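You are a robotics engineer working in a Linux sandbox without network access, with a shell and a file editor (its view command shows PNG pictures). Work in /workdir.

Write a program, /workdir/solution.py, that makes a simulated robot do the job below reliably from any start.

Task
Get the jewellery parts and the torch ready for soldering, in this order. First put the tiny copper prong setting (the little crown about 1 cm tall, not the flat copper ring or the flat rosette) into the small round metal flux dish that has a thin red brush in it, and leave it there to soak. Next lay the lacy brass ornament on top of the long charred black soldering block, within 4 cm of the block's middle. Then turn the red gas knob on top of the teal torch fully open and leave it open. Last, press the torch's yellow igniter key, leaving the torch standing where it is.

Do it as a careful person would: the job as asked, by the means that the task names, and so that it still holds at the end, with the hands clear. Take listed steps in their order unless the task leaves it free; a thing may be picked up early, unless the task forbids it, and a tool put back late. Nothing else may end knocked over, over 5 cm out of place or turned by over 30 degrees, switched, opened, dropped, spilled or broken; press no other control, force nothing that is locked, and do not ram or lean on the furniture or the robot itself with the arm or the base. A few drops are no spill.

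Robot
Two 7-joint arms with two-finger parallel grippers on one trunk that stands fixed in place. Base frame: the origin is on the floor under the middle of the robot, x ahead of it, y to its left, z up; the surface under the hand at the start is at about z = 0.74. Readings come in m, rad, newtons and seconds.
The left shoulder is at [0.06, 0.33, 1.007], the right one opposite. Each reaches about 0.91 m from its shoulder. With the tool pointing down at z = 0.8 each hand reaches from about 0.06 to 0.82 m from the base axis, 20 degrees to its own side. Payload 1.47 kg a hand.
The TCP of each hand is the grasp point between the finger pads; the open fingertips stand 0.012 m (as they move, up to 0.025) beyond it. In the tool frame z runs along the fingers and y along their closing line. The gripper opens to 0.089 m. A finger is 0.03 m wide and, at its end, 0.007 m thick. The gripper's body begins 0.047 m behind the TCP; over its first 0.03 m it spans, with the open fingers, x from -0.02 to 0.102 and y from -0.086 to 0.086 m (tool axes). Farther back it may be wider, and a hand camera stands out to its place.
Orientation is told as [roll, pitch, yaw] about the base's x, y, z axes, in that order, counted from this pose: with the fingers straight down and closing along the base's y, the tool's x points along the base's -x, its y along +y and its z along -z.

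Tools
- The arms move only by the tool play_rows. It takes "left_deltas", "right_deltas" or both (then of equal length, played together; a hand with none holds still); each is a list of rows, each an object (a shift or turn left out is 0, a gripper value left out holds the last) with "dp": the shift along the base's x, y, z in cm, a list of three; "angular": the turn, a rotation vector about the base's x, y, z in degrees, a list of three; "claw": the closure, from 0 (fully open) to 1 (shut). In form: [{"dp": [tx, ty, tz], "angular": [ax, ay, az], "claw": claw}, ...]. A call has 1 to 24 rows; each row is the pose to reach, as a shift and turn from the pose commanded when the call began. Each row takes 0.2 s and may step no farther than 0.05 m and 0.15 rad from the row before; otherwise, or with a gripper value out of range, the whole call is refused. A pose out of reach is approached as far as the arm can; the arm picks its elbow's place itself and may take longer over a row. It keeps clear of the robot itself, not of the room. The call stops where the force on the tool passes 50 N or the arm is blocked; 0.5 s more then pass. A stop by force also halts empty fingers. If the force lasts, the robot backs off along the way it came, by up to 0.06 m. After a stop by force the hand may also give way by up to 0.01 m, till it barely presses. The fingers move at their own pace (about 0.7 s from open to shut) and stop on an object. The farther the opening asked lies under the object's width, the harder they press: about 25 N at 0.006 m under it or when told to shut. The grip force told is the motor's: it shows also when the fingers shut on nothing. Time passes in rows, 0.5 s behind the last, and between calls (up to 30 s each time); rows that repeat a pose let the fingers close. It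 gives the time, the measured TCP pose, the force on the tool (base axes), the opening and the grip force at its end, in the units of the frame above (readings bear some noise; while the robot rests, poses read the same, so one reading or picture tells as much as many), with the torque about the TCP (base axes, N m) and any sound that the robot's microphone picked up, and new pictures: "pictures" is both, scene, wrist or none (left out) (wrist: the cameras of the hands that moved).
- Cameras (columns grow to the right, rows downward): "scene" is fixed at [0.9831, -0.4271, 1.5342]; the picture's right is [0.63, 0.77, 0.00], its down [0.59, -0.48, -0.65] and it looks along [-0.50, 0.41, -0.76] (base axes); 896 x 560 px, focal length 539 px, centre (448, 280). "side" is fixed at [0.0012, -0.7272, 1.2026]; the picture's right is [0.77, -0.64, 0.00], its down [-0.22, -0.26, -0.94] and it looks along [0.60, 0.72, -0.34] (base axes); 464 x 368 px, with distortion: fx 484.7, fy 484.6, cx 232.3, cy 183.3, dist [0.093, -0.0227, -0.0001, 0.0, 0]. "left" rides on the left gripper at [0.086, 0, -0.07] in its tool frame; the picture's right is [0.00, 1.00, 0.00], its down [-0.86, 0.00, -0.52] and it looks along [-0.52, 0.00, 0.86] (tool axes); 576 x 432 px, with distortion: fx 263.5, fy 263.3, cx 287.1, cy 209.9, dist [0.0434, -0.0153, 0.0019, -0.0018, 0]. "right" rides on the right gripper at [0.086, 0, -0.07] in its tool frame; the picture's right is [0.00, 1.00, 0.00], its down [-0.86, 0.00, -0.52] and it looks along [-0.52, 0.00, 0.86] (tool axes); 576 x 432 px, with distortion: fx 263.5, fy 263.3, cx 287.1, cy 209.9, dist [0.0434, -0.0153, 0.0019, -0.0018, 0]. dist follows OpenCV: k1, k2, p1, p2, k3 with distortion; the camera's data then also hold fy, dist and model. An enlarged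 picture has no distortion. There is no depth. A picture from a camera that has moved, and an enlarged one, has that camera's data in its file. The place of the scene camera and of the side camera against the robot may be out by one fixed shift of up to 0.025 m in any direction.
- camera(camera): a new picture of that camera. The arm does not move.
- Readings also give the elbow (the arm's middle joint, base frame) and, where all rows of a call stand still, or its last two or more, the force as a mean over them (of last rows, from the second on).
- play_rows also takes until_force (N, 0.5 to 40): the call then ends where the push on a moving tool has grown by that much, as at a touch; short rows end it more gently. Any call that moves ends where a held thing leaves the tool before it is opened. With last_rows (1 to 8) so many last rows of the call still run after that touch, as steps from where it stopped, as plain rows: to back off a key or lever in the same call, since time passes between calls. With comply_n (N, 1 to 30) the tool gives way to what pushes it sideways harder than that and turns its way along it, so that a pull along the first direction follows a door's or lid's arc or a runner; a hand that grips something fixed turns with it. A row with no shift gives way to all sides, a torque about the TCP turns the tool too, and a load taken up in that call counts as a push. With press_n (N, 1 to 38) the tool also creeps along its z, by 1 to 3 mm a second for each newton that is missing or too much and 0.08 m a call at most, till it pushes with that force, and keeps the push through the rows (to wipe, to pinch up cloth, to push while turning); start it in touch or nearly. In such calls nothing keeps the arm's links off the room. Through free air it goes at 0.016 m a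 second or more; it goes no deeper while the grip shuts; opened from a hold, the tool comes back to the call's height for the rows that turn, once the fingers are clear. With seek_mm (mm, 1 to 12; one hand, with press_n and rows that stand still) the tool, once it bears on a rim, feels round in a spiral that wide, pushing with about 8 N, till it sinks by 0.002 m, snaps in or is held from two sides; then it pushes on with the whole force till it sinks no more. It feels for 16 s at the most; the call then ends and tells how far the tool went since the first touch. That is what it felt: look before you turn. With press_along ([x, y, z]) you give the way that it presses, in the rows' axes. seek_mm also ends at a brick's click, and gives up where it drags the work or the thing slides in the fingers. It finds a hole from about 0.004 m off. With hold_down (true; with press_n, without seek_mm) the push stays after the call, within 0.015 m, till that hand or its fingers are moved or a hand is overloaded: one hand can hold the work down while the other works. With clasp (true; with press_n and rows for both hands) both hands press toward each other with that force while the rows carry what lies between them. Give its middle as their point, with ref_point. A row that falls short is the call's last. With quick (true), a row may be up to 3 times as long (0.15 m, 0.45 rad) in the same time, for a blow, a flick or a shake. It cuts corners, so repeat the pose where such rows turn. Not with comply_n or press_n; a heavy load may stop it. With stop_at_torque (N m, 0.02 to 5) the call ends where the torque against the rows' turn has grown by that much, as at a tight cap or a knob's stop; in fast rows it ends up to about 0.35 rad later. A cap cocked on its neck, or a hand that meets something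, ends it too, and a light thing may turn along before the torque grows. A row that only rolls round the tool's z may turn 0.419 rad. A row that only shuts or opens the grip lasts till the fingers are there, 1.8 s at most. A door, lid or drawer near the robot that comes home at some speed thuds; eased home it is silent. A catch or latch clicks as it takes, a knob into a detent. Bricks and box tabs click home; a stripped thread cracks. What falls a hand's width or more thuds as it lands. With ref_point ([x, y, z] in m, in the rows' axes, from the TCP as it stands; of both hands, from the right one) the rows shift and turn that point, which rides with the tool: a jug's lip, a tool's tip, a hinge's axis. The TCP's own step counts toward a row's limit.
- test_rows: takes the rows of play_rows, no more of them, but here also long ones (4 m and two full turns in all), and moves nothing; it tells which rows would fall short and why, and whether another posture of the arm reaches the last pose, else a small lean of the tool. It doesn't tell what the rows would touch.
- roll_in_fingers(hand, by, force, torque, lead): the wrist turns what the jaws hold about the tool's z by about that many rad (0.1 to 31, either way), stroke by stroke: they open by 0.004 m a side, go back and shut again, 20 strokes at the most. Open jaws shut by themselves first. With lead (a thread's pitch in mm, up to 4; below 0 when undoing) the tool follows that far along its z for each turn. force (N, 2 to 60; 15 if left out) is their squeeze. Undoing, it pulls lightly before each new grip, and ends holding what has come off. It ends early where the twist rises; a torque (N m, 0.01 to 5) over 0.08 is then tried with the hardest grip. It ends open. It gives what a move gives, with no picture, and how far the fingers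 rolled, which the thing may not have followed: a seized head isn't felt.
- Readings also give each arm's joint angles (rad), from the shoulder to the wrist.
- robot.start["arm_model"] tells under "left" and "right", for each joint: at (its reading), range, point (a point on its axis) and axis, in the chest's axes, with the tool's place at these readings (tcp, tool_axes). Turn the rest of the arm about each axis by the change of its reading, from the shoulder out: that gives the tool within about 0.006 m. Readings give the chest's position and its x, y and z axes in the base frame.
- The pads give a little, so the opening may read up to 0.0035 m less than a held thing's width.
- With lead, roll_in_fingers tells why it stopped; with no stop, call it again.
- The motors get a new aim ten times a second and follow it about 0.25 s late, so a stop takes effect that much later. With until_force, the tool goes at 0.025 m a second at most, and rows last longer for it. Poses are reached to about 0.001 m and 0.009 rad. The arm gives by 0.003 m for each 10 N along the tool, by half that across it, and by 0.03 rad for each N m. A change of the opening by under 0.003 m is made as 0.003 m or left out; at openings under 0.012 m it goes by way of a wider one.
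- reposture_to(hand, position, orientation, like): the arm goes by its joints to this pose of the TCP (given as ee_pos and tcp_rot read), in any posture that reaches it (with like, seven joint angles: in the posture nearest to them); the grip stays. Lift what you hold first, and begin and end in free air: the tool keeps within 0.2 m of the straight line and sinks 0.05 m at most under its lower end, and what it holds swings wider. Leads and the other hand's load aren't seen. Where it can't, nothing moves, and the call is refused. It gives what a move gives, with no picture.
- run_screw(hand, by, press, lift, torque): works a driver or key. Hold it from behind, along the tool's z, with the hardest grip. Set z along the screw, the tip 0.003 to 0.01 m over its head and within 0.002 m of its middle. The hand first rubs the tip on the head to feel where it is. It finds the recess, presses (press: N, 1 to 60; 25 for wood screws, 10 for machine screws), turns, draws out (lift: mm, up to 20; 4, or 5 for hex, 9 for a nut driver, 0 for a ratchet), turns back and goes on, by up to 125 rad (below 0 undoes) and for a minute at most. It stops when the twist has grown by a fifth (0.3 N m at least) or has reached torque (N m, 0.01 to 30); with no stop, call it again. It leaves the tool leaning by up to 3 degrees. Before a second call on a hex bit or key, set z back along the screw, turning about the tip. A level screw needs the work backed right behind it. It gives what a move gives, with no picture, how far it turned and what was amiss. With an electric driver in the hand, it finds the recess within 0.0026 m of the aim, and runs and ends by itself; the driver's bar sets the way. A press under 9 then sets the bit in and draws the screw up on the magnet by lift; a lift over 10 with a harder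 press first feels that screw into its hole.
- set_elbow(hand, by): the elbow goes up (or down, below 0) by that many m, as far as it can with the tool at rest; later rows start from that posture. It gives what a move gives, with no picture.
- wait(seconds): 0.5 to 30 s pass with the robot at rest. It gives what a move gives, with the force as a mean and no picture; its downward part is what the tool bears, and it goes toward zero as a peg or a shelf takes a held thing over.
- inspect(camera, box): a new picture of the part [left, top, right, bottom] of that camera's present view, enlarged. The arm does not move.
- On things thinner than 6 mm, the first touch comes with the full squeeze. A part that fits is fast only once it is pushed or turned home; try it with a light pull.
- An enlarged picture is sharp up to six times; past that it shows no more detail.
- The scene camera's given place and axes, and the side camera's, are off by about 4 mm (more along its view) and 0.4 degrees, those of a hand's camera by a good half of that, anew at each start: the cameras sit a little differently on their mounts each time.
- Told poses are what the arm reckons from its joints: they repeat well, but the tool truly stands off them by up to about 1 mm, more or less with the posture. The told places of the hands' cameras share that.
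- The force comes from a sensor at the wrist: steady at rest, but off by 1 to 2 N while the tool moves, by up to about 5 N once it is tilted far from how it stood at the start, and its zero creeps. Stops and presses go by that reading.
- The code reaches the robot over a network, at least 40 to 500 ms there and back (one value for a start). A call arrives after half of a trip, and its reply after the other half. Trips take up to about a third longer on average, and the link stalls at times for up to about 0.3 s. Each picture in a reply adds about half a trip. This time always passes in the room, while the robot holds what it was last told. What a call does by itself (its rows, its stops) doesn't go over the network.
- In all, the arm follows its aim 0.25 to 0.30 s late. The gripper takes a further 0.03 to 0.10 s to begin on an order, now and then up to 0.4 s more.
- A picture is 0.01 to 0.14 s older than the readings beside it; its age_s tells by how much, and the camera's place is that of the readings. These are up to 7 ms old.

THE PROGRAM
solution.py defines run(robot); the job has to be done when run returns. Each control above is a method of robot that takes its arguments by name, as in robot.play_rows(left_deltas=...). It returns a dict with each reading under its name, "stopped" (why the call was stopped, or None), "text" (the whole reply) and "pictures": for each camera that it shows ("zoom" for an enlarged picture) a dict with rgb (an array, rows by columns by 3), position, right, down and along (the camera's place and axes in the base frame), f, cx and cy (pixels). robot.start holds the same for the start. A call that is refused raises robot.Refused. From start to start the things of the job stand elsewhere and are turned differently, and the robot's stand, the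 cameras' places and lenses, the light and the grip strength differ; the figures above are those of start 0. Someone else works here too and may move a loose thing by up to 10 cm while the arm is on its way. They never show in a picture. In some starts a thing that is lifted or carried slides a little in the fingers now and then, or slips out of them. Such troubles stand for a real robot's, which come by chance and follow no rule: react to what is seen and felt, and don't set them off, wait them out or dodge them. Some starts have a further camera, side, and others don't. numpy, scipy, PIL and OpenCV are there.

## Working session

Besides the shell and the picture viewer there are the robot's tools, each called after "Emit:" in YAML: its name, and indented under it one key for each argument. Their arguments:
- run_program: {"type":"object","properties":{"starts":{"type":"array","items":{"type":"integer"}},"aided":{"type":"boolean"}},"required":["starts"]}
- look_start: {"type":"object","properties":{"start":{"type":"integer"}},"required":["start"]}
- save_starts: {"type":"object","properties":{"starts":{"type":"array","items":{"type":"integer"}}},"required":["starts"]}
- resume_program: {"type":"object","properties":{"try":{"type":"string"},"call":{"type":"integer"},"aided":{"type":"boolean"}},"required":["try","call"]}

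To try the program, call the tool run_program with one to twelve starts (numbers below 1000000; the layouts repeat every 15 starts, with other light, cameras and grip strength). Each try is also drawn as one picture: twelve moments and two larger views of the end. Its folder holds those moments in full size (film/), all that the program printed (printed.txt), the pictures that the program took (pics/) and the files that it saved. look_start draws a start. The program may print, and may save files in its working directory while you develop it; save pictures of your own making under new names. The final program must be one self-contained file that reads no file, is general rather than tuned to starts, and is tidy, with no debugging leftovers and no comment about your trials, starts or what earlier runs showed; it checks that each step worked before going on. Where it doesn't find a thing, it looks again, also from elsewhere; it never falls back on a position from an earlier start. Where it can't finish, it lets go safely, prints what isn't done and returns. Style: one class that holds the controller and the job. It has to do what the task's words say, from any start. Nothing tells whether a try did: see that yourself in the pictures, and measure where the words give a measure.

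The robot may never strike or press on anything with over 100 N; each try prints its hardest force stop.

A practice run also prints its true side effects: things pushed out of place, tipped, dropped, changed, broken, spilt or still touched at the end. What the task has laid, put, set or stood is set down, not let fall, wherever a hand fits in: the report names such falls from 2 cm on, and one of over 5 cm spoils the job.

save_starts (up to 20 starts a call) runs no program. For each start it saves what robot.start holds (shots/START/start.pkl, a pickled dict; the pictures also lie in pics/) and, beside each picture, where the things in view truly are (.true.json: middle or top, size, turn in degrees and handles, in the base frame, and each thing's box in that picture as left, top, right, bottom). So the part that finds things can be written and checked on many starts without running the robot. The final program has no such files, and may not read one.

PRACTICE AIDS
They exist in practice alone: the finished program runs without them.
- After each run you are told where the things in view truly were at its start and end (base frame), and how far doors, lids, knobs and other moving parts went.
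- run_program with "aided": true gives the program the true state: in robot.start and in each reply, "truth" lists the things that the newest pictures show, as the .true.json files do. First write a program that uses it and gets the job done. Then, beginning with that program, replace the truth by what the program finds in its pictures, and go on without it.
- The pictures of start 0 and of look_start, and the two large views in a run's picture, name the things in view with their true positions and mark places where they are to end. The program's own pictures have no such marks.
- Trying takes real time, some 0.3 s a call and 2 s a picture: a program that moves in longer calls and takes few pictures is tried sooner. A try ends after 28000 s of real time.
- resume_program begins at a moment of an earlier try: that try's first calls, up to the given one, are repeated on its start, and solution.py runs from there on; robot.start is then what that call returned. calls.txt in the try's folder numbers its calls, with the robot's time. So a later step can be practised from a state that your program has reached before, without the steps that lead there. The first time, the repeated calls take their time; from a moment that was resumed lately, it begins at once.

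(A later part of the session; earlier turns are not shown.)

```bash
cd /workdir && sed -n 700,1141p solution.py
```

```text
                    close = [level for level in levels if abs(level - rough['at'][2]) < 0.005]
                    finds.append(self.refine_setting(views, rough, 0.003, close, 0.0003))
        finds = [dict(find, turn=np.eye(3), body=find['at'][None], avoid=self.trinkets(views, find['at']))
                 for find in finds if find['score'] > 0.5]
        return sorted(finds, key=lambda find: -find['score'])

    def trinkets(self, views, setting):
        """Points on the wires and beads round the setting, which are too low to show in the map."""
        plane, shows = self.grid(setting + 0.001 * UP, 0.035, 0.0004), []
        for view in views:
            light, red, _ = self.tones(self.sample(view, plane, border=cv2.BORDER_REPLICATE))
            shows.append(ndimage.maximum_filter(light + 3 * red - self.blur(light + 3 * red, 0.002, 0.0004), 3))
        return plane[(np.min(shows, axis=0) > 0.2) & (np.linalg.norm(plane - setting, axis=2) > 0.011)] + 0.0035 * UP

    def refine_setting(self, views, find, reach, levels, cell):
        postures = [(find['tilt'], find['yaw'] + turn) for turn in (-8, -4, -2, 0, 2, 4, 8)]
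        return self.match_setting(views, find['at'], reach, levels, postures, cell)
    # ---------------------------------------------------------------- searching

    def find(self, name, views, near, reach):
        return getattr(self, 'find_' + name)(views, np.asarray(near, float), reach)

    def hand_for(self, *places):
        """The hand that holds something, else the one that reaches the places best."""
        if self.held:
            return self.held['hand']
        return min(SIDE, key=lambda hand: max(self.stretch(hand, at) for at in places))

    def bench_level(self, hand):
        """The height at which most of the map's points on this hand's side lie."""
        heights = self.points[SIDE[hand] * self.points[:, 1] > 0.1, 2]
        counts, edges = np.histogram(heights, np.arange(self.top - 0.03, self.top + 0.03, 0.0005))
        return edges[ndimage.gaussian_filter1d(counts.astype(float), 3).argmax()] + 0.00025

    def survey(self):
        """Maps the bench, tall things first, and notes where each thing of the job seems to be."""
        for hand in SIDE:
            self.move(hand, self.shifted(hand, UP * max(0.0, self.top + 0.4 - self.aim[hand][2])), opening=FULL_OPEN)
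        at = np.array([0.68, -0.08, self.top + 0.1])
        overview, tiles, levels = (self.scan('right', at, 0.6, 0.7, lean=36, sweep=0.42), at), [], {}
        for hand in SIDE:
            self.calibrate(hand, [0.46, SIDE[hand] * 0.14, self.top])
            for ahead, lean in TILES:
                at = np.array([ahead, SIDE[hand] * 0.18, self.top])
                tiles.append((self.scan(hand, at, 0.47, 0.29, lean=lean), at + [0.06, 0, 0]))
            levels[hand] = self.bench_level(hand)
        # Each camera misjudges heights by a little; from here on both are made to agree.
        self.top = np.mean(list(levels.values()))
        for hand in SIDE:
            self.fix[hand][:3] += (levels[hand] - self.top) * self.mount[hand]['axes'][:, 2]
        for name in CLOSE_LOOK:
            looks = tiles + [overview] * (name == 'torch')
            finds = [find for views, at in looks for find in self.find(name, views, at, 0.3)]
            if finds:
                self.places[name] = max(finds, key=lambda find: find['score'])['at']

    def guesses(self, name):
        """Places worth a close look: the last known one, then finds round it, then finds all over the bench."""
        known, looks = self.places.get(name), []
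        if known is not None:
            yield known, 0
            middle = known + CLOSE_LOOK[name][0] * UP
            looks = [(middle, 0.38, 0.25, twist, FREE_RAY) for twist in (0, 100)]
        for twist, aside in ((0, 0.18), (80, 0.12), (160, 0.26)):
            tiles = [(np.array([ahead, side * aside, self.top]), 0.47, 0.29, twist, FREE_RAY if twist else lean)
                     for ahead, lean in TILES for side in SIDE.values()]
            looks += sorted(tiles, key=lambda tile: 0 if known is None else np.linalg.norm(tile[0] - known))
        for at, distance, half, twist, lean in looks:
            views = self.scan(self.hand_for(at), at, distance, half, twist, lean)
            for find in self.find(name, views, at, half + 0.02)[:2]:
                yield find['at'], min(twist, 80)

    def locate(self, name, hand=None):
        """Measures a thing from close by, with the hand named if that one reaches it."""
        height, distance, half = CLOSE_LOOK[name]
        for guess, twist in self.guesses(name):
            seer = hand if hand and self.stretch(hand, guess) < REACH else self.hand_for(guess)
            lean = FREE_RAY if twist else np.interp(self.stretch(seer, guess), [0.6, 0.7], [FREE_RAY, 20])
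            finds = self.find(name, self.scan(seer, guess + height * UP, distance, half, twist, lean), guess, 0.04)
            if finds:
                self.places[name] = finds[0]['at']
                return dict(finds[0], name=name, hand=seer)
        raise RuntimeError(f'the {name} was not found')

    def in_place(self, hand, thing):
        """Checks that a thing has not been moved, unless the view is too flat or has misled about this place before."""
        camera = self.aim[hand][:3] + self.tool[hand] @ self.mount[hand]['at']
        middle = thing['at'] + CLOSE_LOOK[thing['name']][0] * UP
        slope = np.hypot(*(middle - camera)[:2]) / abs(middle - camera)[2]
        if slope > 0.85 or (self.doubted and np.hypot(*(thing['at'] - self.doubted['at'])[:2]) < 0.003):
            return True
        finds = self.find(thing['name'], [self.snap(hand, middle, 0.07)], thing['at'], 0.015)
        if not finds or np.linalg.norm(finds[0]['at'] - thing['at']) > 0.004 + 0.007 * slope:
            self.doubted = thing
        return self.doubted is not thing
    # ---------------------------------------------------------------- handling

    def yaws(self, hand, at, yaw, step):
        """The yaws, whole steps from this one, that the wrist takes with ease."""
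        least = self.least_twist(hand, at)
        return SIDE[hand] * (least + np.arange((SIDE[hand] * yaw - least) % step, 200, step))

    def crowding(self, hand, pose, narrowest, widest, obstacles):
        """How badly the hand, its fingers moving between two openings, would crowd the obstacles at a pose."""
        x, y, z = ((obstacles - pose[:3]) @ self.axes(hand, pose)).T
        lack = np.zeros(len(obstacles))
        for back, front, near, far, end, room in self.hand_boxes(narrowest, widest):
            gap = np.max([back - x, x - front, near - np.abs(y), np.abs(y) - far, z - end], axis=0)
            lack = np.maximum(lack, 1 - gap / room)
        return 16 * (lack ** 3).sum()

    def obstacles(self, at, lowest, spared=0.0):
        """The map round a point as columns down to a height, without what stands within a radius of it."""
        peaks = self.peaks(0.002, lowest)
        apart = np.linalg.norm(peaks[:, :2] - at[:2], axis=1)
        harmless = np.interp(apart, [0.07, 0.08, 0.15, 0.25, 0.26], [0, 0.012, 0.012, 0.08, 9])
        peaks = peaks[(apart >= spared) & (peaks[:, 2] > lowest + harmless)]
        columns = np.vstack([peaks[k % 4::4] - 0.012 * k * UP for k in range(1, 28)])
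        return np.vstack([peaks, columns[columns[:, 2] > lowest]])

    def pose_at(self, hand, tips, yaw, opening, pitch=0):
        """The pose that has the middle of the fingertips at a point, raised so that no corner is lower than that."""
        tool = self.axes(hand, np.array([*tips + 0.02 * UP, yaw, pitch]))
        lift = np.abs(tool[2, :2]) @ [0.015, opening / 2]
        return np.array([*tips - self.tip(opening) * tool[:, 2] + lift * UP, yaw, pitch])

    def hover(self, hand, pose, over, opening=None):
        height = max(pose[2] + over, *self.clear_heights(hand, [pose], opening))
        return self.travel(hand, [*pose[:2], height, *pose[3:]], opening)

    def approach(self, hand, pose, opening, thing):
        """Comes to just over a pose; tells whether the thing has stayed in its place meanwhile."""
        return (self.hover(hand, pose, 0.075, opening) and self.in_place(hand, thing)
                and self.move(hand, pose + [0, 0, 0.035, 0, 0], step=0.005, until_force=4)
                and self.in_place(hand, thing))

    def lower(self, hand, pose, beyond):
        """Comes down by feel to a pose and at most this far past it; returns how far over the pose it ended."""
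        for _ in range(2):
            if self.aim[hand][2] > pose[2] + 0.016:
                self.move(hand, pose + [0, 0, 0.014, 0, 0], step=0.005, until_force=4)
            self.move(hand, pose - [0, 0, beyond, 0, 0], step=0.002, until_force=3)
            if self.aim[hand][2] < pose[2] + 0.005 or (self.held and not self.holding()):
                break
        return self.aim[hand][2] - pose[2]

    def rise(self, hand, by=0.04):
        self.move(hand, self.shifted(hand, by * UP), step=0.015)

    def holding(self):
        """Tells whether the thing is still in the fingers; a lost one will be looked for under the hand."""
        if self.held and self.width(self.held['hand']) < 2 * SQUEEZE:
            self.places[self.held['name']] = np.array([*self.aim[self.held['hand']][:2], self.top])
            self.held = None
        return bool(self.held)

    def plan_grasp(self, hand, thing, failed):
        """The roomiest way to take a thing, away from poses that have failed: cost, pose, width gripped, opening."""
        at, axis, grip, options = thing['at'], thing['turn'][:, 2], GRIPS[thing['name']], []
        around = self.points[np.linalg.norm(self.points[:, :2] - at[:2], axis=1) < 0.06, 2]
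        ground = max(at[2], np.percentile(around, 30) if len(around) else self.top)
        obstacles = self.obstacles(at, ground + 0.006, grip['radius'])
        yaws, raises = self.yaws(hand, at, thing['yaw'], grip['step']), (0,) if abs(axis[2]) > 0.9 else (0, 6, 12)
        for pitch, offsets in OFFSETS.items():
            for yaw, offset, higher, room in itertools.product(yaws, offsets, raises, FINGER_ROOMS):
                tips = at + offset / 1000 * self.heading(yaw) + (grip['tips'] + higher / 1000) * UP
                skew = abs(self.axes(hand, np.array([*tips + 0.02 * UP, yaw, pitch]))[:, 1] @ axis)
                width = grip['width'] * np.sqrt(1 - skew ** 2) + grip['height'] * skew
                pose = self.pose_at(hand, tips, yaw, width, pitch)
                tried = sum((np.abs(pose - bad) < [0.02, 0.02, 1, 20, 10]).all() for bad in failed)
                solid, loose = (self.crowding(hand, pose, width, width + room, points)
                                for points in (obstacles, thing['avoid']))
                cost = (solid + 800 * np.tanh(loose / 200) + 300 * (room < FINGER_ROOMS[0]) + 2000 * tried
                        + offset ** 2 + offset ** 4 / 70 + 8 * higher ** 2 + 3000 * skew + 25 * abs(pitch)
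                        + 0.1 * abs(SIDE[hand] * yaw - 60))
                options.append((cost, pose, width, width + room))
            if min(option[0] for option in options) < 600:
                break
        return min(options, key=lambda option: option[0])

    def pick(self, thing, pose, width, opening):
        """Takes a thing of this width at this pose and lifts it; tells whether it is in the fingers."""
        hand = thing['hand']
        self.take_turn(hand)
        # The setting is so low that the fingertips feel for the bench beside it.
        beyond, slack = (0.012, 0.009) if thing['name'] == 'setting' else (0.0, 0.003)
        if self.approach(hand, pose, opening, thing) and self.lower(hand, pose, beyond) < slack:
            if self.now['stopped']:
                self.rise(hand, 0.0025)
            self.handled = True
            if 2 * SQUEEZE < self.grip(hand, SQUEEZE) < width + 0.007:
                self.held = {'name': thing['name'], 'hand': hand, 'from': self.aim[hand].copy(),
                             'body': (thing['body'] - self.aim[hand][:3]) @ self.tool[hand],
                             'turn': self.tool[hand].T @ thing['turn'], 'level': thing['at'][2]}
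                self.rise(hand, 0.025)
                return self.holding()
            self.grip(hand, opening)
        self.rise(hand, 0.05)
        return False

    def spots_in_dish(self, hand, dish):
        """Spots for the held setting, costed by how high the wall or the brush would keep the hand."""
        # A setting taken from the bench tells its height better than the look at the dish does.
        sink = self.held['level'] - dish['at'][2]
        sink *= abs(sink) < 0.009
        floor = dish['at'] + (DISH_FLOOR + sink) * UP
        wall = [floor + radius * self.heading(yaw) + 1.3 * (radius - 0.022) * UP
                for radius in np.arange(0.023, 0.033, 0.001) for yaw in range(0, 360, 5)]
        inside = np.vstack([wall, dish['brush'] + (0.0015 + sink) * UP])
        for at, yaw in itertools.product(self.grid(floor, 0.009, 0.0015).reshape(-1, 3), self.yaws(hand, floor, 0, 10)):
            x, y, z = ((inside - at) @ self.upright(yaw)).T
            under_fingers = (np.abs(x + self.held['body'][0, 0]) < 0.0165) & (np.abs(np.abs(y) - 0.01) < 0.006)
            under_setting = np.maximum(np.abs(x), np.abs(y)) < 0.008
            kept_up = -min(z[under_fingers].min(initial=0) + 0.0025, 2 * z[under_setting].min(initial=0))
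            yield np.array([*at, yaw, self.held['from'][4]]), 100000 * kept_up

    def spots_on_block(self, hand, block):
        """Spots for the held ornament, cheapest where it is level and its leaves, or its tilt, lie along the block."""
        across = self.heading(block['yaw'] + 90)
        for yaw, pitch in itertools.product(self.yaws(hand, block['at'], 0, 7.5), OFFSETS):
            spot = np.array([*block['at'], yaw, pitch])
            leaves, _, axis = (self.axes(hand, spot + [0, 0, 0.025, 0, 0]) @ self.held['turn']).T
            tilt = np.arctan2(np.hypot(*axis[:2]), abs(axis[2]))
            yield spot, 3000 * tilt + 1000 * abs(leaves @ across) + 2000 * abs(axis @ across)

    def plan_release(self, place):
        """The pose at which the held thing stands where it belongs."""
        hand, options = self.held['hand'], []
        if place['name'] == 'dish':
            spots, obstacles = self.spots_in_dish(hand, place), self.obstacles(place['at'], place['at'][2] + 0.02, 0.04)
        else:
            spots, obstacles = self.spots_on_block(hand, place), self.obstacles(place['at'], place['at'][2] + 0.012)
        for spot, cost in sorted(spots, key=lambda spot: spot[1]):
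            if options and cost > min(option[0] for option in options):
                break
            body = self.held['body'] @ self.axes(hand, spot + [0, 0, 0.025, 0, 0]).T
            pose = spot - [*body[:, :2].mean(axis=0), body[:, 2].min(), 0, 0]
            cost += self.crowding(hand, pose, self.width(hand), self.width(hand) + 0.006, obstacles)
            options.append((cost + 0.1 * abs(pose[3] - self.aim[hand][3]), pose))
        return min(options, key=lambda option: option[0])[1]

    def release(self):
        hand, self.held = self.held['hand'], None
        self.rise(hand, 0.0015)
        self.grip(hand, self.width(hand) + 0.006)
        self.rise(hand, 0.05)

    def put(self, place):
        """Sets the held thing down by feel; tells whether it went where it belongs."""
        name, hand = self.held['name'], self.held['hand']
        for _ in range(4):
            pose = self.plan_release(place)
            arrived = self.hover(hand, pose, 0.04)
            if not self.holding():
                return False
            if arrived and (place['name'] == 'block' or self.in_place(hand, place)):
                over = self.lower(hand, pose, GRIPS[name]['slack'])
                if not self.holding():
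                    return False
                if self.now['stopped'] and over < GRIPS[name]['slack']:
                    under = self.aim[hand][:3] + self.held['body'] @ self.tool[hand].T
                    self.places[name] = np.array([*under[:, :2].mean(axis=0), under[:, 2].min()])
                    self.release()
                    return True
                self.rise(hand, 0.06)
            place = self.locate(place['name'], hand)
            if not self.holding():
                return False
        raise RuntimeError(f'the {name} could not be set down on the {place["name"]}')

    def transfer(self, name, goal, within, heights):
        """Takes a thing to its goal until a fresh look shows it near the goal's middle and at the right height."""
        failed, set_down = [], False
        hand = self.hand_for(*[self.places.get(key, np.array([0.5, 0, 0])) for key in (name, goal)])
        for _ in range(12):
            # The two arms reckon a little differently, so each one does fine work from its own measurements.
            thing = self.locate(name, None if set_down else hand)
            place = self.locate(goal, thing['hand'] if goal == 'dish' else None)
            *aside, over = thing['at'] - place['at']
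            if set_down and np.hypot(*aside) < within and heights[0] < over < heights[1]:
                return
            plans = {}
            for side in SIDE:
                stretch = max(self.stretch(side, thing['at']), self.stretch(side, place['at']))
                cost, *grasp = self.plan_grasp(side, thing, failed)
                plans[side] = (cost + 300 * (side != thing['hand']) + 1e6 * max(0.0, stretch - 0.78), *grasp)
            hand, set_down = min(plans, key=lambda side: plans[side][0]), False
            if hand == thing['hand']:
                picked = self.pick(thing, *plans[hand][1:])
                failed += [plans[hand][1]] * (not picked and self.doubted is not thing)
                set_down = picked and self.put(place)
        raise RuntimeError(f'the {name} did not get to the {goal}')

    # ---------------------------------------------------------------- the job

    def soak_setting(self):
        self.transfer('setting', 'dish', 0.026, (0.005, 0.03))

    def lay_ornament(self):
        self.transfer('ornament', 'block', 0.026, (-0.009, 0.009))

    def red_middle(self, hand, knob):
        """Where a picture from here puts the middle of the red patch round the knob, as x + iy."""
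        plane = self.grid(knob, 0.02, 0.0003)
        red = self.tones(self.sample(self.snap(hand, knob, 0.07), plane))[1]
        weights = np.clip((red - 0.3) / 0.15, 1e-6, 1) * (np.linalg.norm(plane - knob, axis=2) < 0.02)
        return np.average(plane @ [1, 1j, 0], weights=weights)

    def centre_on_knob(self, torch):
        """Brings the hand to just over the knob, with room to turn it; returns the pose at its top, or None."""
        hand, top, options = torch['hand'], torch['at'] + KNOB_TOP * UP, []
        obstacles, roll = self.obstacles(top, top[2] + 0.012, 0.03), np.array([0, 0, 0, KNOB_TRAVEL + KNOB_SPARE, 0])
        for yaw in self.yaws(hand, top, 0, 15) - roll[3] * (hand == 'right'):
            pose = self.pose_at(hand, top, yaw, 0.0)
            turning = np.linspace(pose, pose + roll, 9) - [0, 0, 0.01, 0, 0]
            crowding = sum(self.crowding(hand, part, KNOB_WIDTH, KNOB_OPENING, obstacles) for part in turning)
            options.append((crowding + abs(yaw), pose))
        pose = min(options, key=lambda option: option[0])[1]
        if not self.approach(hand, pose + roll, KNOB_OPENING, torch):
            return None
        rolled = self.red_middle(hand, torch['at'] + KNOB_HEIGHT * UP)
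        if not self.move(hand, self.aim[hand] - roll):
            return None
        straight = self.red_middle(hand, torch['at'] + KNOB_HEIGHT * UP)
        # The camera's own error turns with the hand, so two looks from different rolls tell what it is.
        spin = np.exp(1j * np.radians(roll[3]))
        true = (rolled - spin * straight) / (1 - spin)
        pose[:2] += np.clip([true.real, true.imag] - top[:2], -0.003, 0.003)
        return pose

    def straddle_knob(self, torch):
        """Brings the open fingers down beside the knob and tells whether they got there."""
        hand, pose = torch['hand'], self.centre_on_knob(torch)
        if pose is None:
            return False
        # The pictures don't tell the knob's height well enough, so the shut fingertips feel for its top.
        self.grip(hand, 0.0)
        over = self.lower(hand, pose, 0.012)
        if not self.now['stopped'] or over > 0.012:
            return False
        self.knob_top = torch['at'][2] + KNOB_TOP + over
        self.rise(hand, 0.004)
        self.grip(hand, KNOB_OPENING)
        return self.lower(hand, pose + [0, 0, over - KNOB_DEPTH, 0, 0], 0.0) < 0.003

    def stroke_knob(self, hand, turn):
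        """Grips the knob, turns it and lets go; bearing down a little keeps the loose torch from turning along."""
        fine = abs(self.grip(hand, KNOB_WIDTH - 0.006) - KNOB_WIDTH) < 0.003
        if fine:
            down = self.shifted(hand, -0.002 * UP)
            fine = self.move(hand, down, down + [0, 0, 0, turn, 0])
            self.rise(hand, 0.002)
        self.grip(hand, KNOB_OPENING)
        return fine

    def turn_knob(self, torch, turn):
        """Turns the knob by so many degrees, in short strokes, and tells whether it did."""
        hand, strokes = torch['hand'], int(turn // 32) + 1
        fine = self.straddle_knob(torch) and all(self.stroke_knob(hand, turn / strokes) for _ in range(strokes))
        self.rise(hand, 0.05)
        return fine

    def open_gas(self):
        """Turns the knob until its ridge shows it at the stop."""
        allowed = 0.5
        for _ in range(6):
            self.torch = self.locate('torch')
            lacking = KNOB_TRAVEL - max(0.0, self.torch['open'])
            if lacking < allowed:
                return
            # A short turn with some to spare is sure to meet the stop, so a rougher reading will do after it.
            if self.turn_knob(self.torch, lacking + KNOB_SPARE) and lacking < 45:
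                allowed = KNOB_DOUBT
        raise RuntimeError('the gas knob did not open fully')

    def pinch_key(self, torch):
        """Presses the key with one finger while the other backs the torch's head; tells whether it clicked."""
        hand, inward = torch['hand'], -self.heading(torch['yaw'])
        top = self.knob_top or torch['at'][2] + KNOB_TOP
        middle = np.array([*torch['at'][:2], top - 0.028]) - 0.004 * inward
        obstacles, options = self.obstacles(middle, middle[2] - 0.04, 0.075), []
        for yaw in SIDE[hand] * np.arange((SIDE[hand] * (torch['yaw'] + 90) - 40) % 180 + 40, 300, 180):
            tool = self.upright(yaw, 50)
            pose = np.array([*middle - 0.025 * tool[:, 0] + 0.002 * tool[:, 2], yaw, 50])
            stretch = np.linalg.norm(pose[:3] - 0.25 * tool[:, 2] - SHOULDER * [1, SIDE[hand], 1])
            options.append((self.crowding(hand, pose, 0.048, 0.072, obstacles) + 1000 * stretch, pose))
        pose = min(options, key=lambda option: option[0])[1]
        before = pose - [*0.07 * self.upright(*pose[3:])[:, 2], 0, 0]
        above = np.array([*before[:2], before[2] + 0.04, pose[3], 0])
        above[2] = max(above[2], *self.clear_heights(hand, np.linspace(above, before, 5), 0.072))
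        clicked = False
        if self.travel(hand, above, 0.072) and self.move(hand, above + [0, 0, 0, 0, 50], before):
            if self.in_place(hand, torch) and self.move(hand, pose, step=0.005, until_force=4):
                self.grip(hand, 0.056)
                self.play(hand, [self.shifted(hand, 0.0025 * inward)] * 5, 0.042)
                clicked = 'click' in self.now['text'] or 0.044 < self.width(hand) < 0.049
                self.play(hand, [pose] * 4, 0.072)
            self.move(hand, before, step=0.015)
        self.move(hand, [*above[:4], self.aim[hand][4]], above)
        return clicked

    def light_torch(self):
        """Presses the key until it has clicked with the knob still at its stop."""
        for _ in range(4):
            clicked, self.torch = self.pinch_key(self.torch), self.locate('torch')
            if self.torch['open'] < KNOB_TRAVEL - KNOB_DOUBT:
                self.open_gas()
            elif clicked:
                return
        raise RuntimeError('the igniter key did not click')

    def clear_hands(self):
        """Sets back whatever is still held, and takes both hands away from the bench."""
        if self.holding():
            hand = self.held['hand']
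            self.hover(hand, self.held['from'], 0.04)
            self.lower(hand, self.held['from'], 0.04)
            if self.holding():
                self.release()
        for hand in sorted(SIDE, key=lambda hand: self.aim[hand][2]):
            self.park(hand)

    def work(self):
        steps = [('look over the bench', self.survey),
                 ('put the prong setting into the flux dish', self.soak_setting),
                 ('lay the ornament on the soldering block', self.lay_ornament),
                 ('open the gas knob', self.open_gas),
                 ('press the igniter key', self.light_torch)]
        for done, (_, step) in enumerate(steps):
            try:
                step()
            except (RuntimeError, self.robot.Refused) as trouble:
                print(f'Stopped because {trouble}. Not done:', '; '.join(name for name, _ in steps[done:]))
                break
        try:
            self.clear_hands()
        except self.robot.Refused as trouble:
            print(f'Stopped because {trouble}. Not done: take the hands back')


def run(robot):
    SolderingPrep(robot).work()
```

View /workdir/v/s96.png

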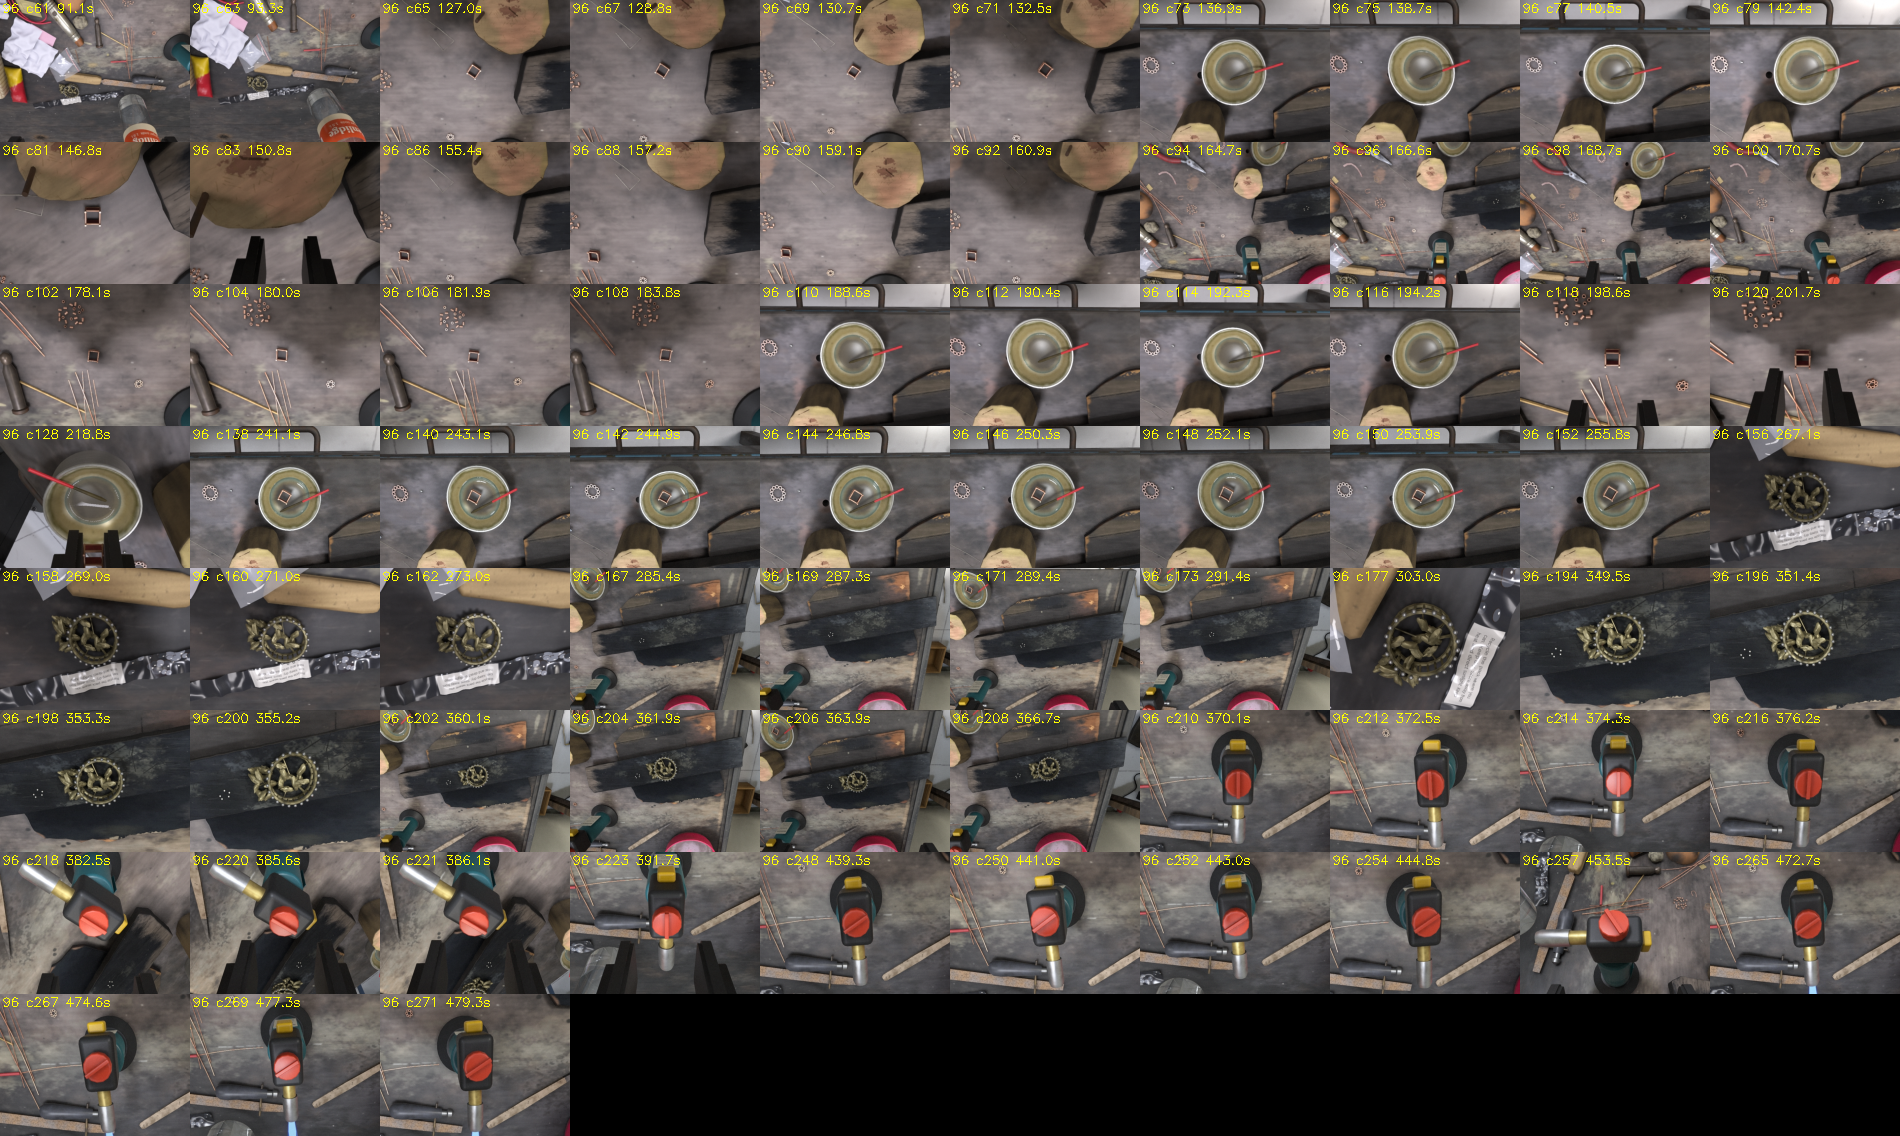

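View /workdir/v/s100.png

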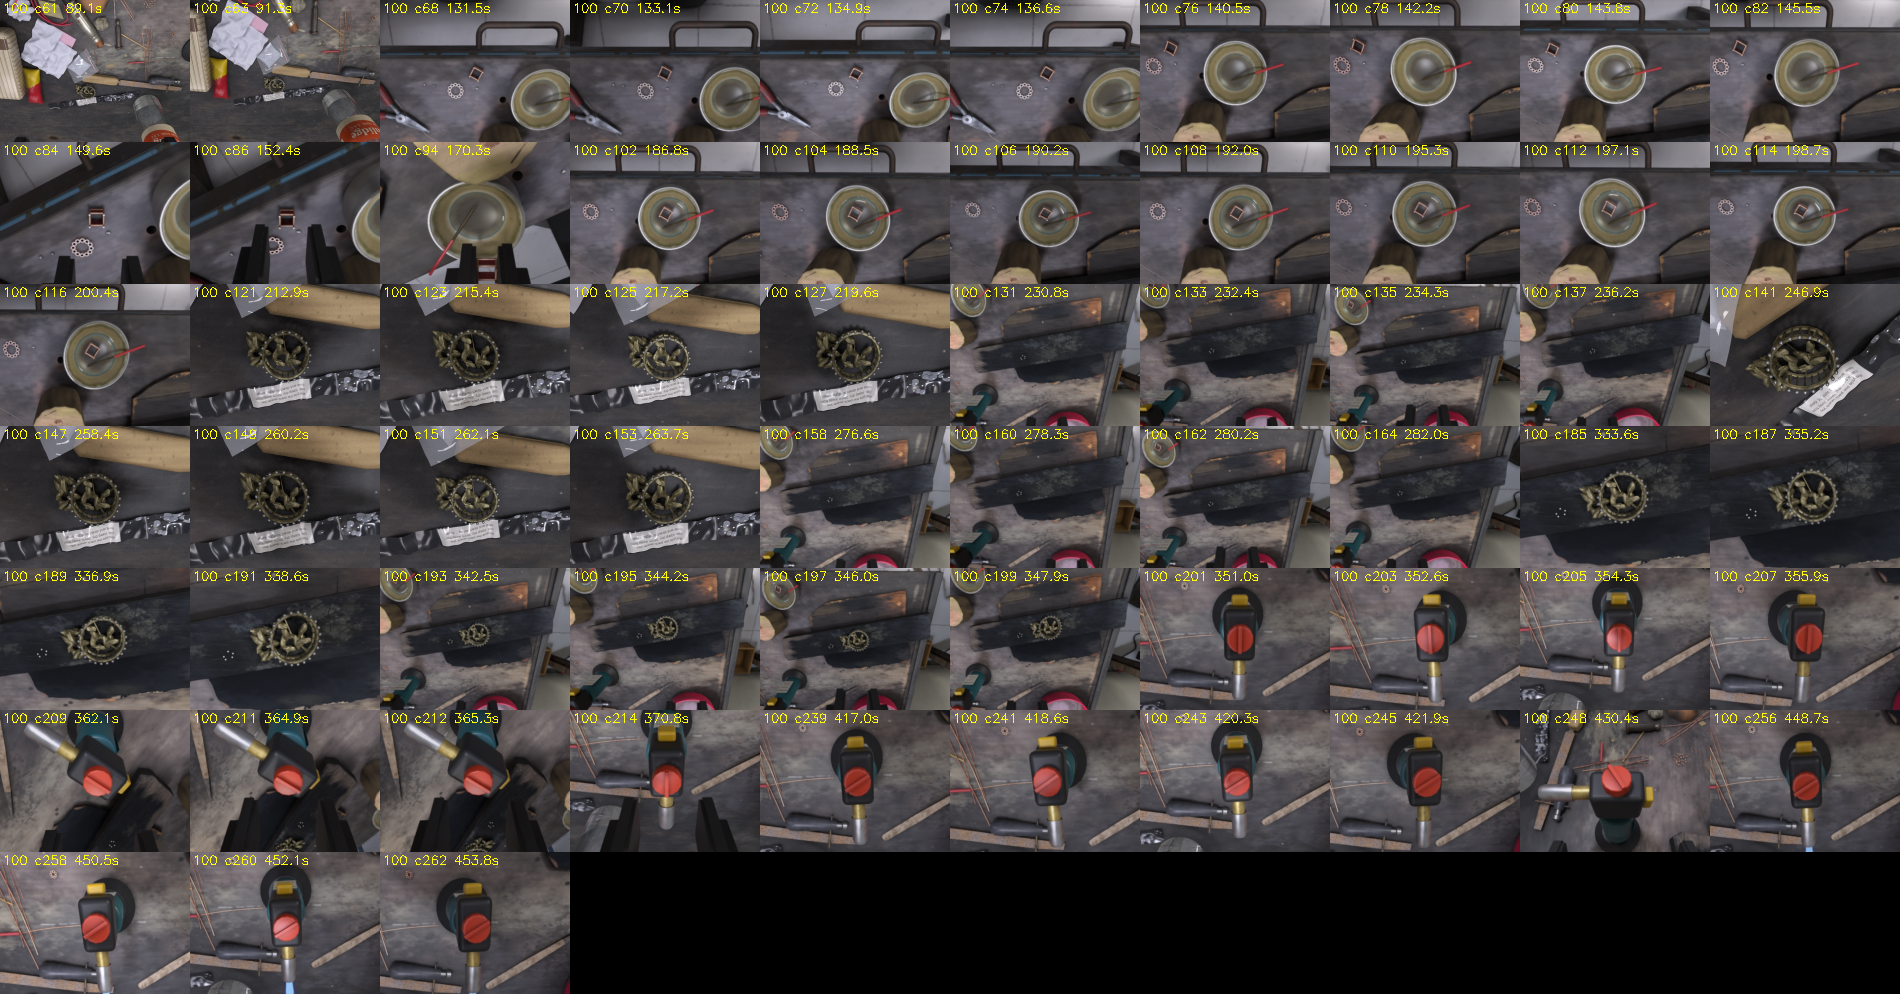

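View /workdir/v/s105.png

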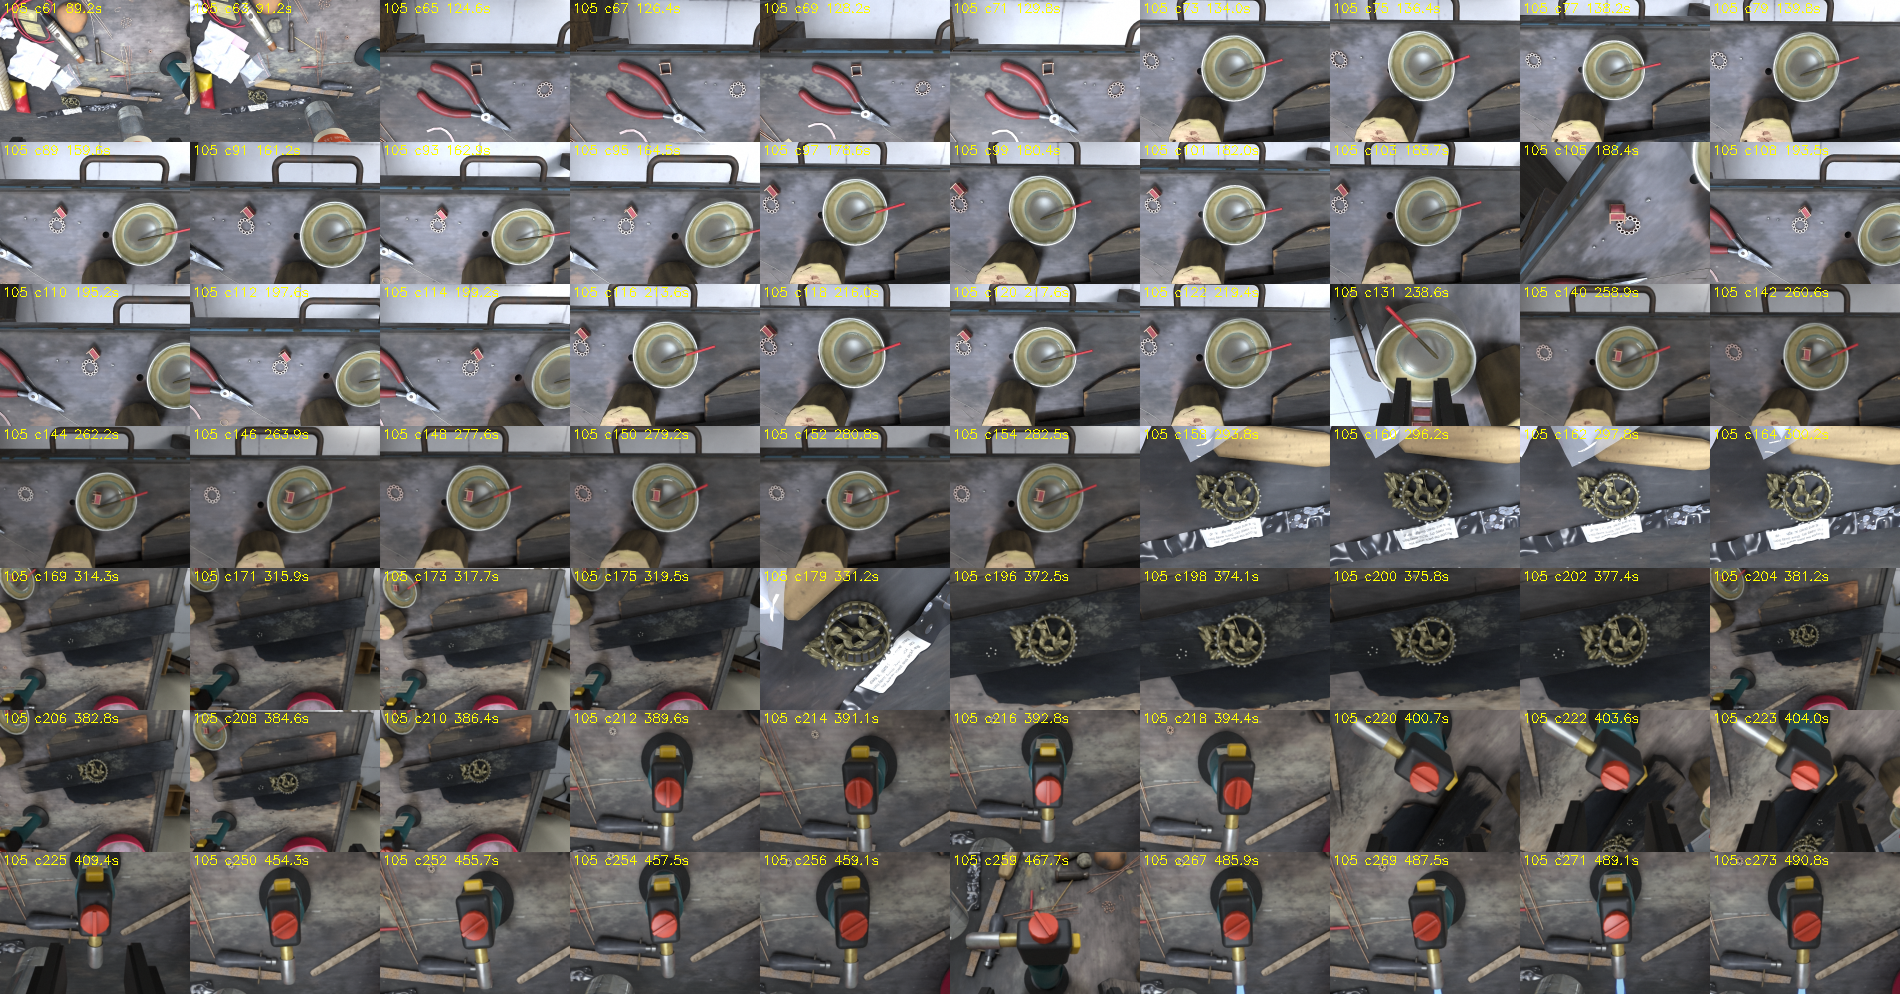

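```bash
cd /workdir && head -3 runs/034_start105/calls.txt | cut -c1-300; echo 105; awk '$1>=79 && $1<=90' runs/034_start105/calls.txt | cut -c1-330; echo 100; awk '$1>=138 && $1<=147' runs/034_start100/calls.txt | cut -c1-330; echo 96; awk '$1>=80 && $1<=86' runs/034_start96/calls.txt | cut -c1-330; for s in 96 100 105; do cmp runs/034_start$s/solution.py solution.py && echo same; done; for d in runs/033_* runs/034_*; do echo $d $(grep -c '^[0-9]' $d/calls.txt) $(cmp -s $d/solution.py solution.py && echo same) $(wc -c < $d/printed.txt); done
```

```text
1 0.9 s play_rows
2 2.3 s play_rows
3 3.4 s play_rows
105
79 139.8 s inspect
80 143.8 s play_rows
81 146.2 s play_rows
82 148.0 s play_rows
83 150.5 s play_rows
84 151.5 s play_rows
85 153.1 s play_rows
86 154.3 s play_rows
87 156.9 s play_rows
88 159.4 s play_rows
89 159.6 s inspect
90 161.0 s play_rows
100
138 239.0 s play_rows
139 241.9 s play_rows
140 246.6 s play_rows
141 246.9 s inspect
142 249.8 s play_rows
143 251.6 s play_rows
144 254.0 s play_rows
145 255.7 s play_rows
146 258.1 s play_rows
147 258.4 s inspect
96
80 146.4 s play_rows
81 146.8 s inspect
82 150.4 s play_rows
83 150.8 s inspect
84 152.7 s play_rows
85 155.0 s play_rows
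86 155.4 s inspect
same
same
same
runs/033_start86 383 same 0
runs/033_start87 257 same 0
runs/033_start88 236 same 0
runs/033_start89 236 same 0
runs/033_start90 236 same 0
runs/033_start91 238 same 0
runs/033_start92 296 same 0
runs/033_start93 239 same 0
runs/033_start94 235 same 0
runs/033_start95 274 same 0
runs/034_start100 266 same 0
runs/034_start101 237 same 0
runs/034_start102 237 same 0
runs/034_start103 234 same 0
runs/034_start104 239 same 0
runs/034_start105 277 same 0
runs/034_start96 275 same 0
runs/034_start97 236 same 0
runs/034_start98 238 same 0
runs/034_start99 237 same 0
```

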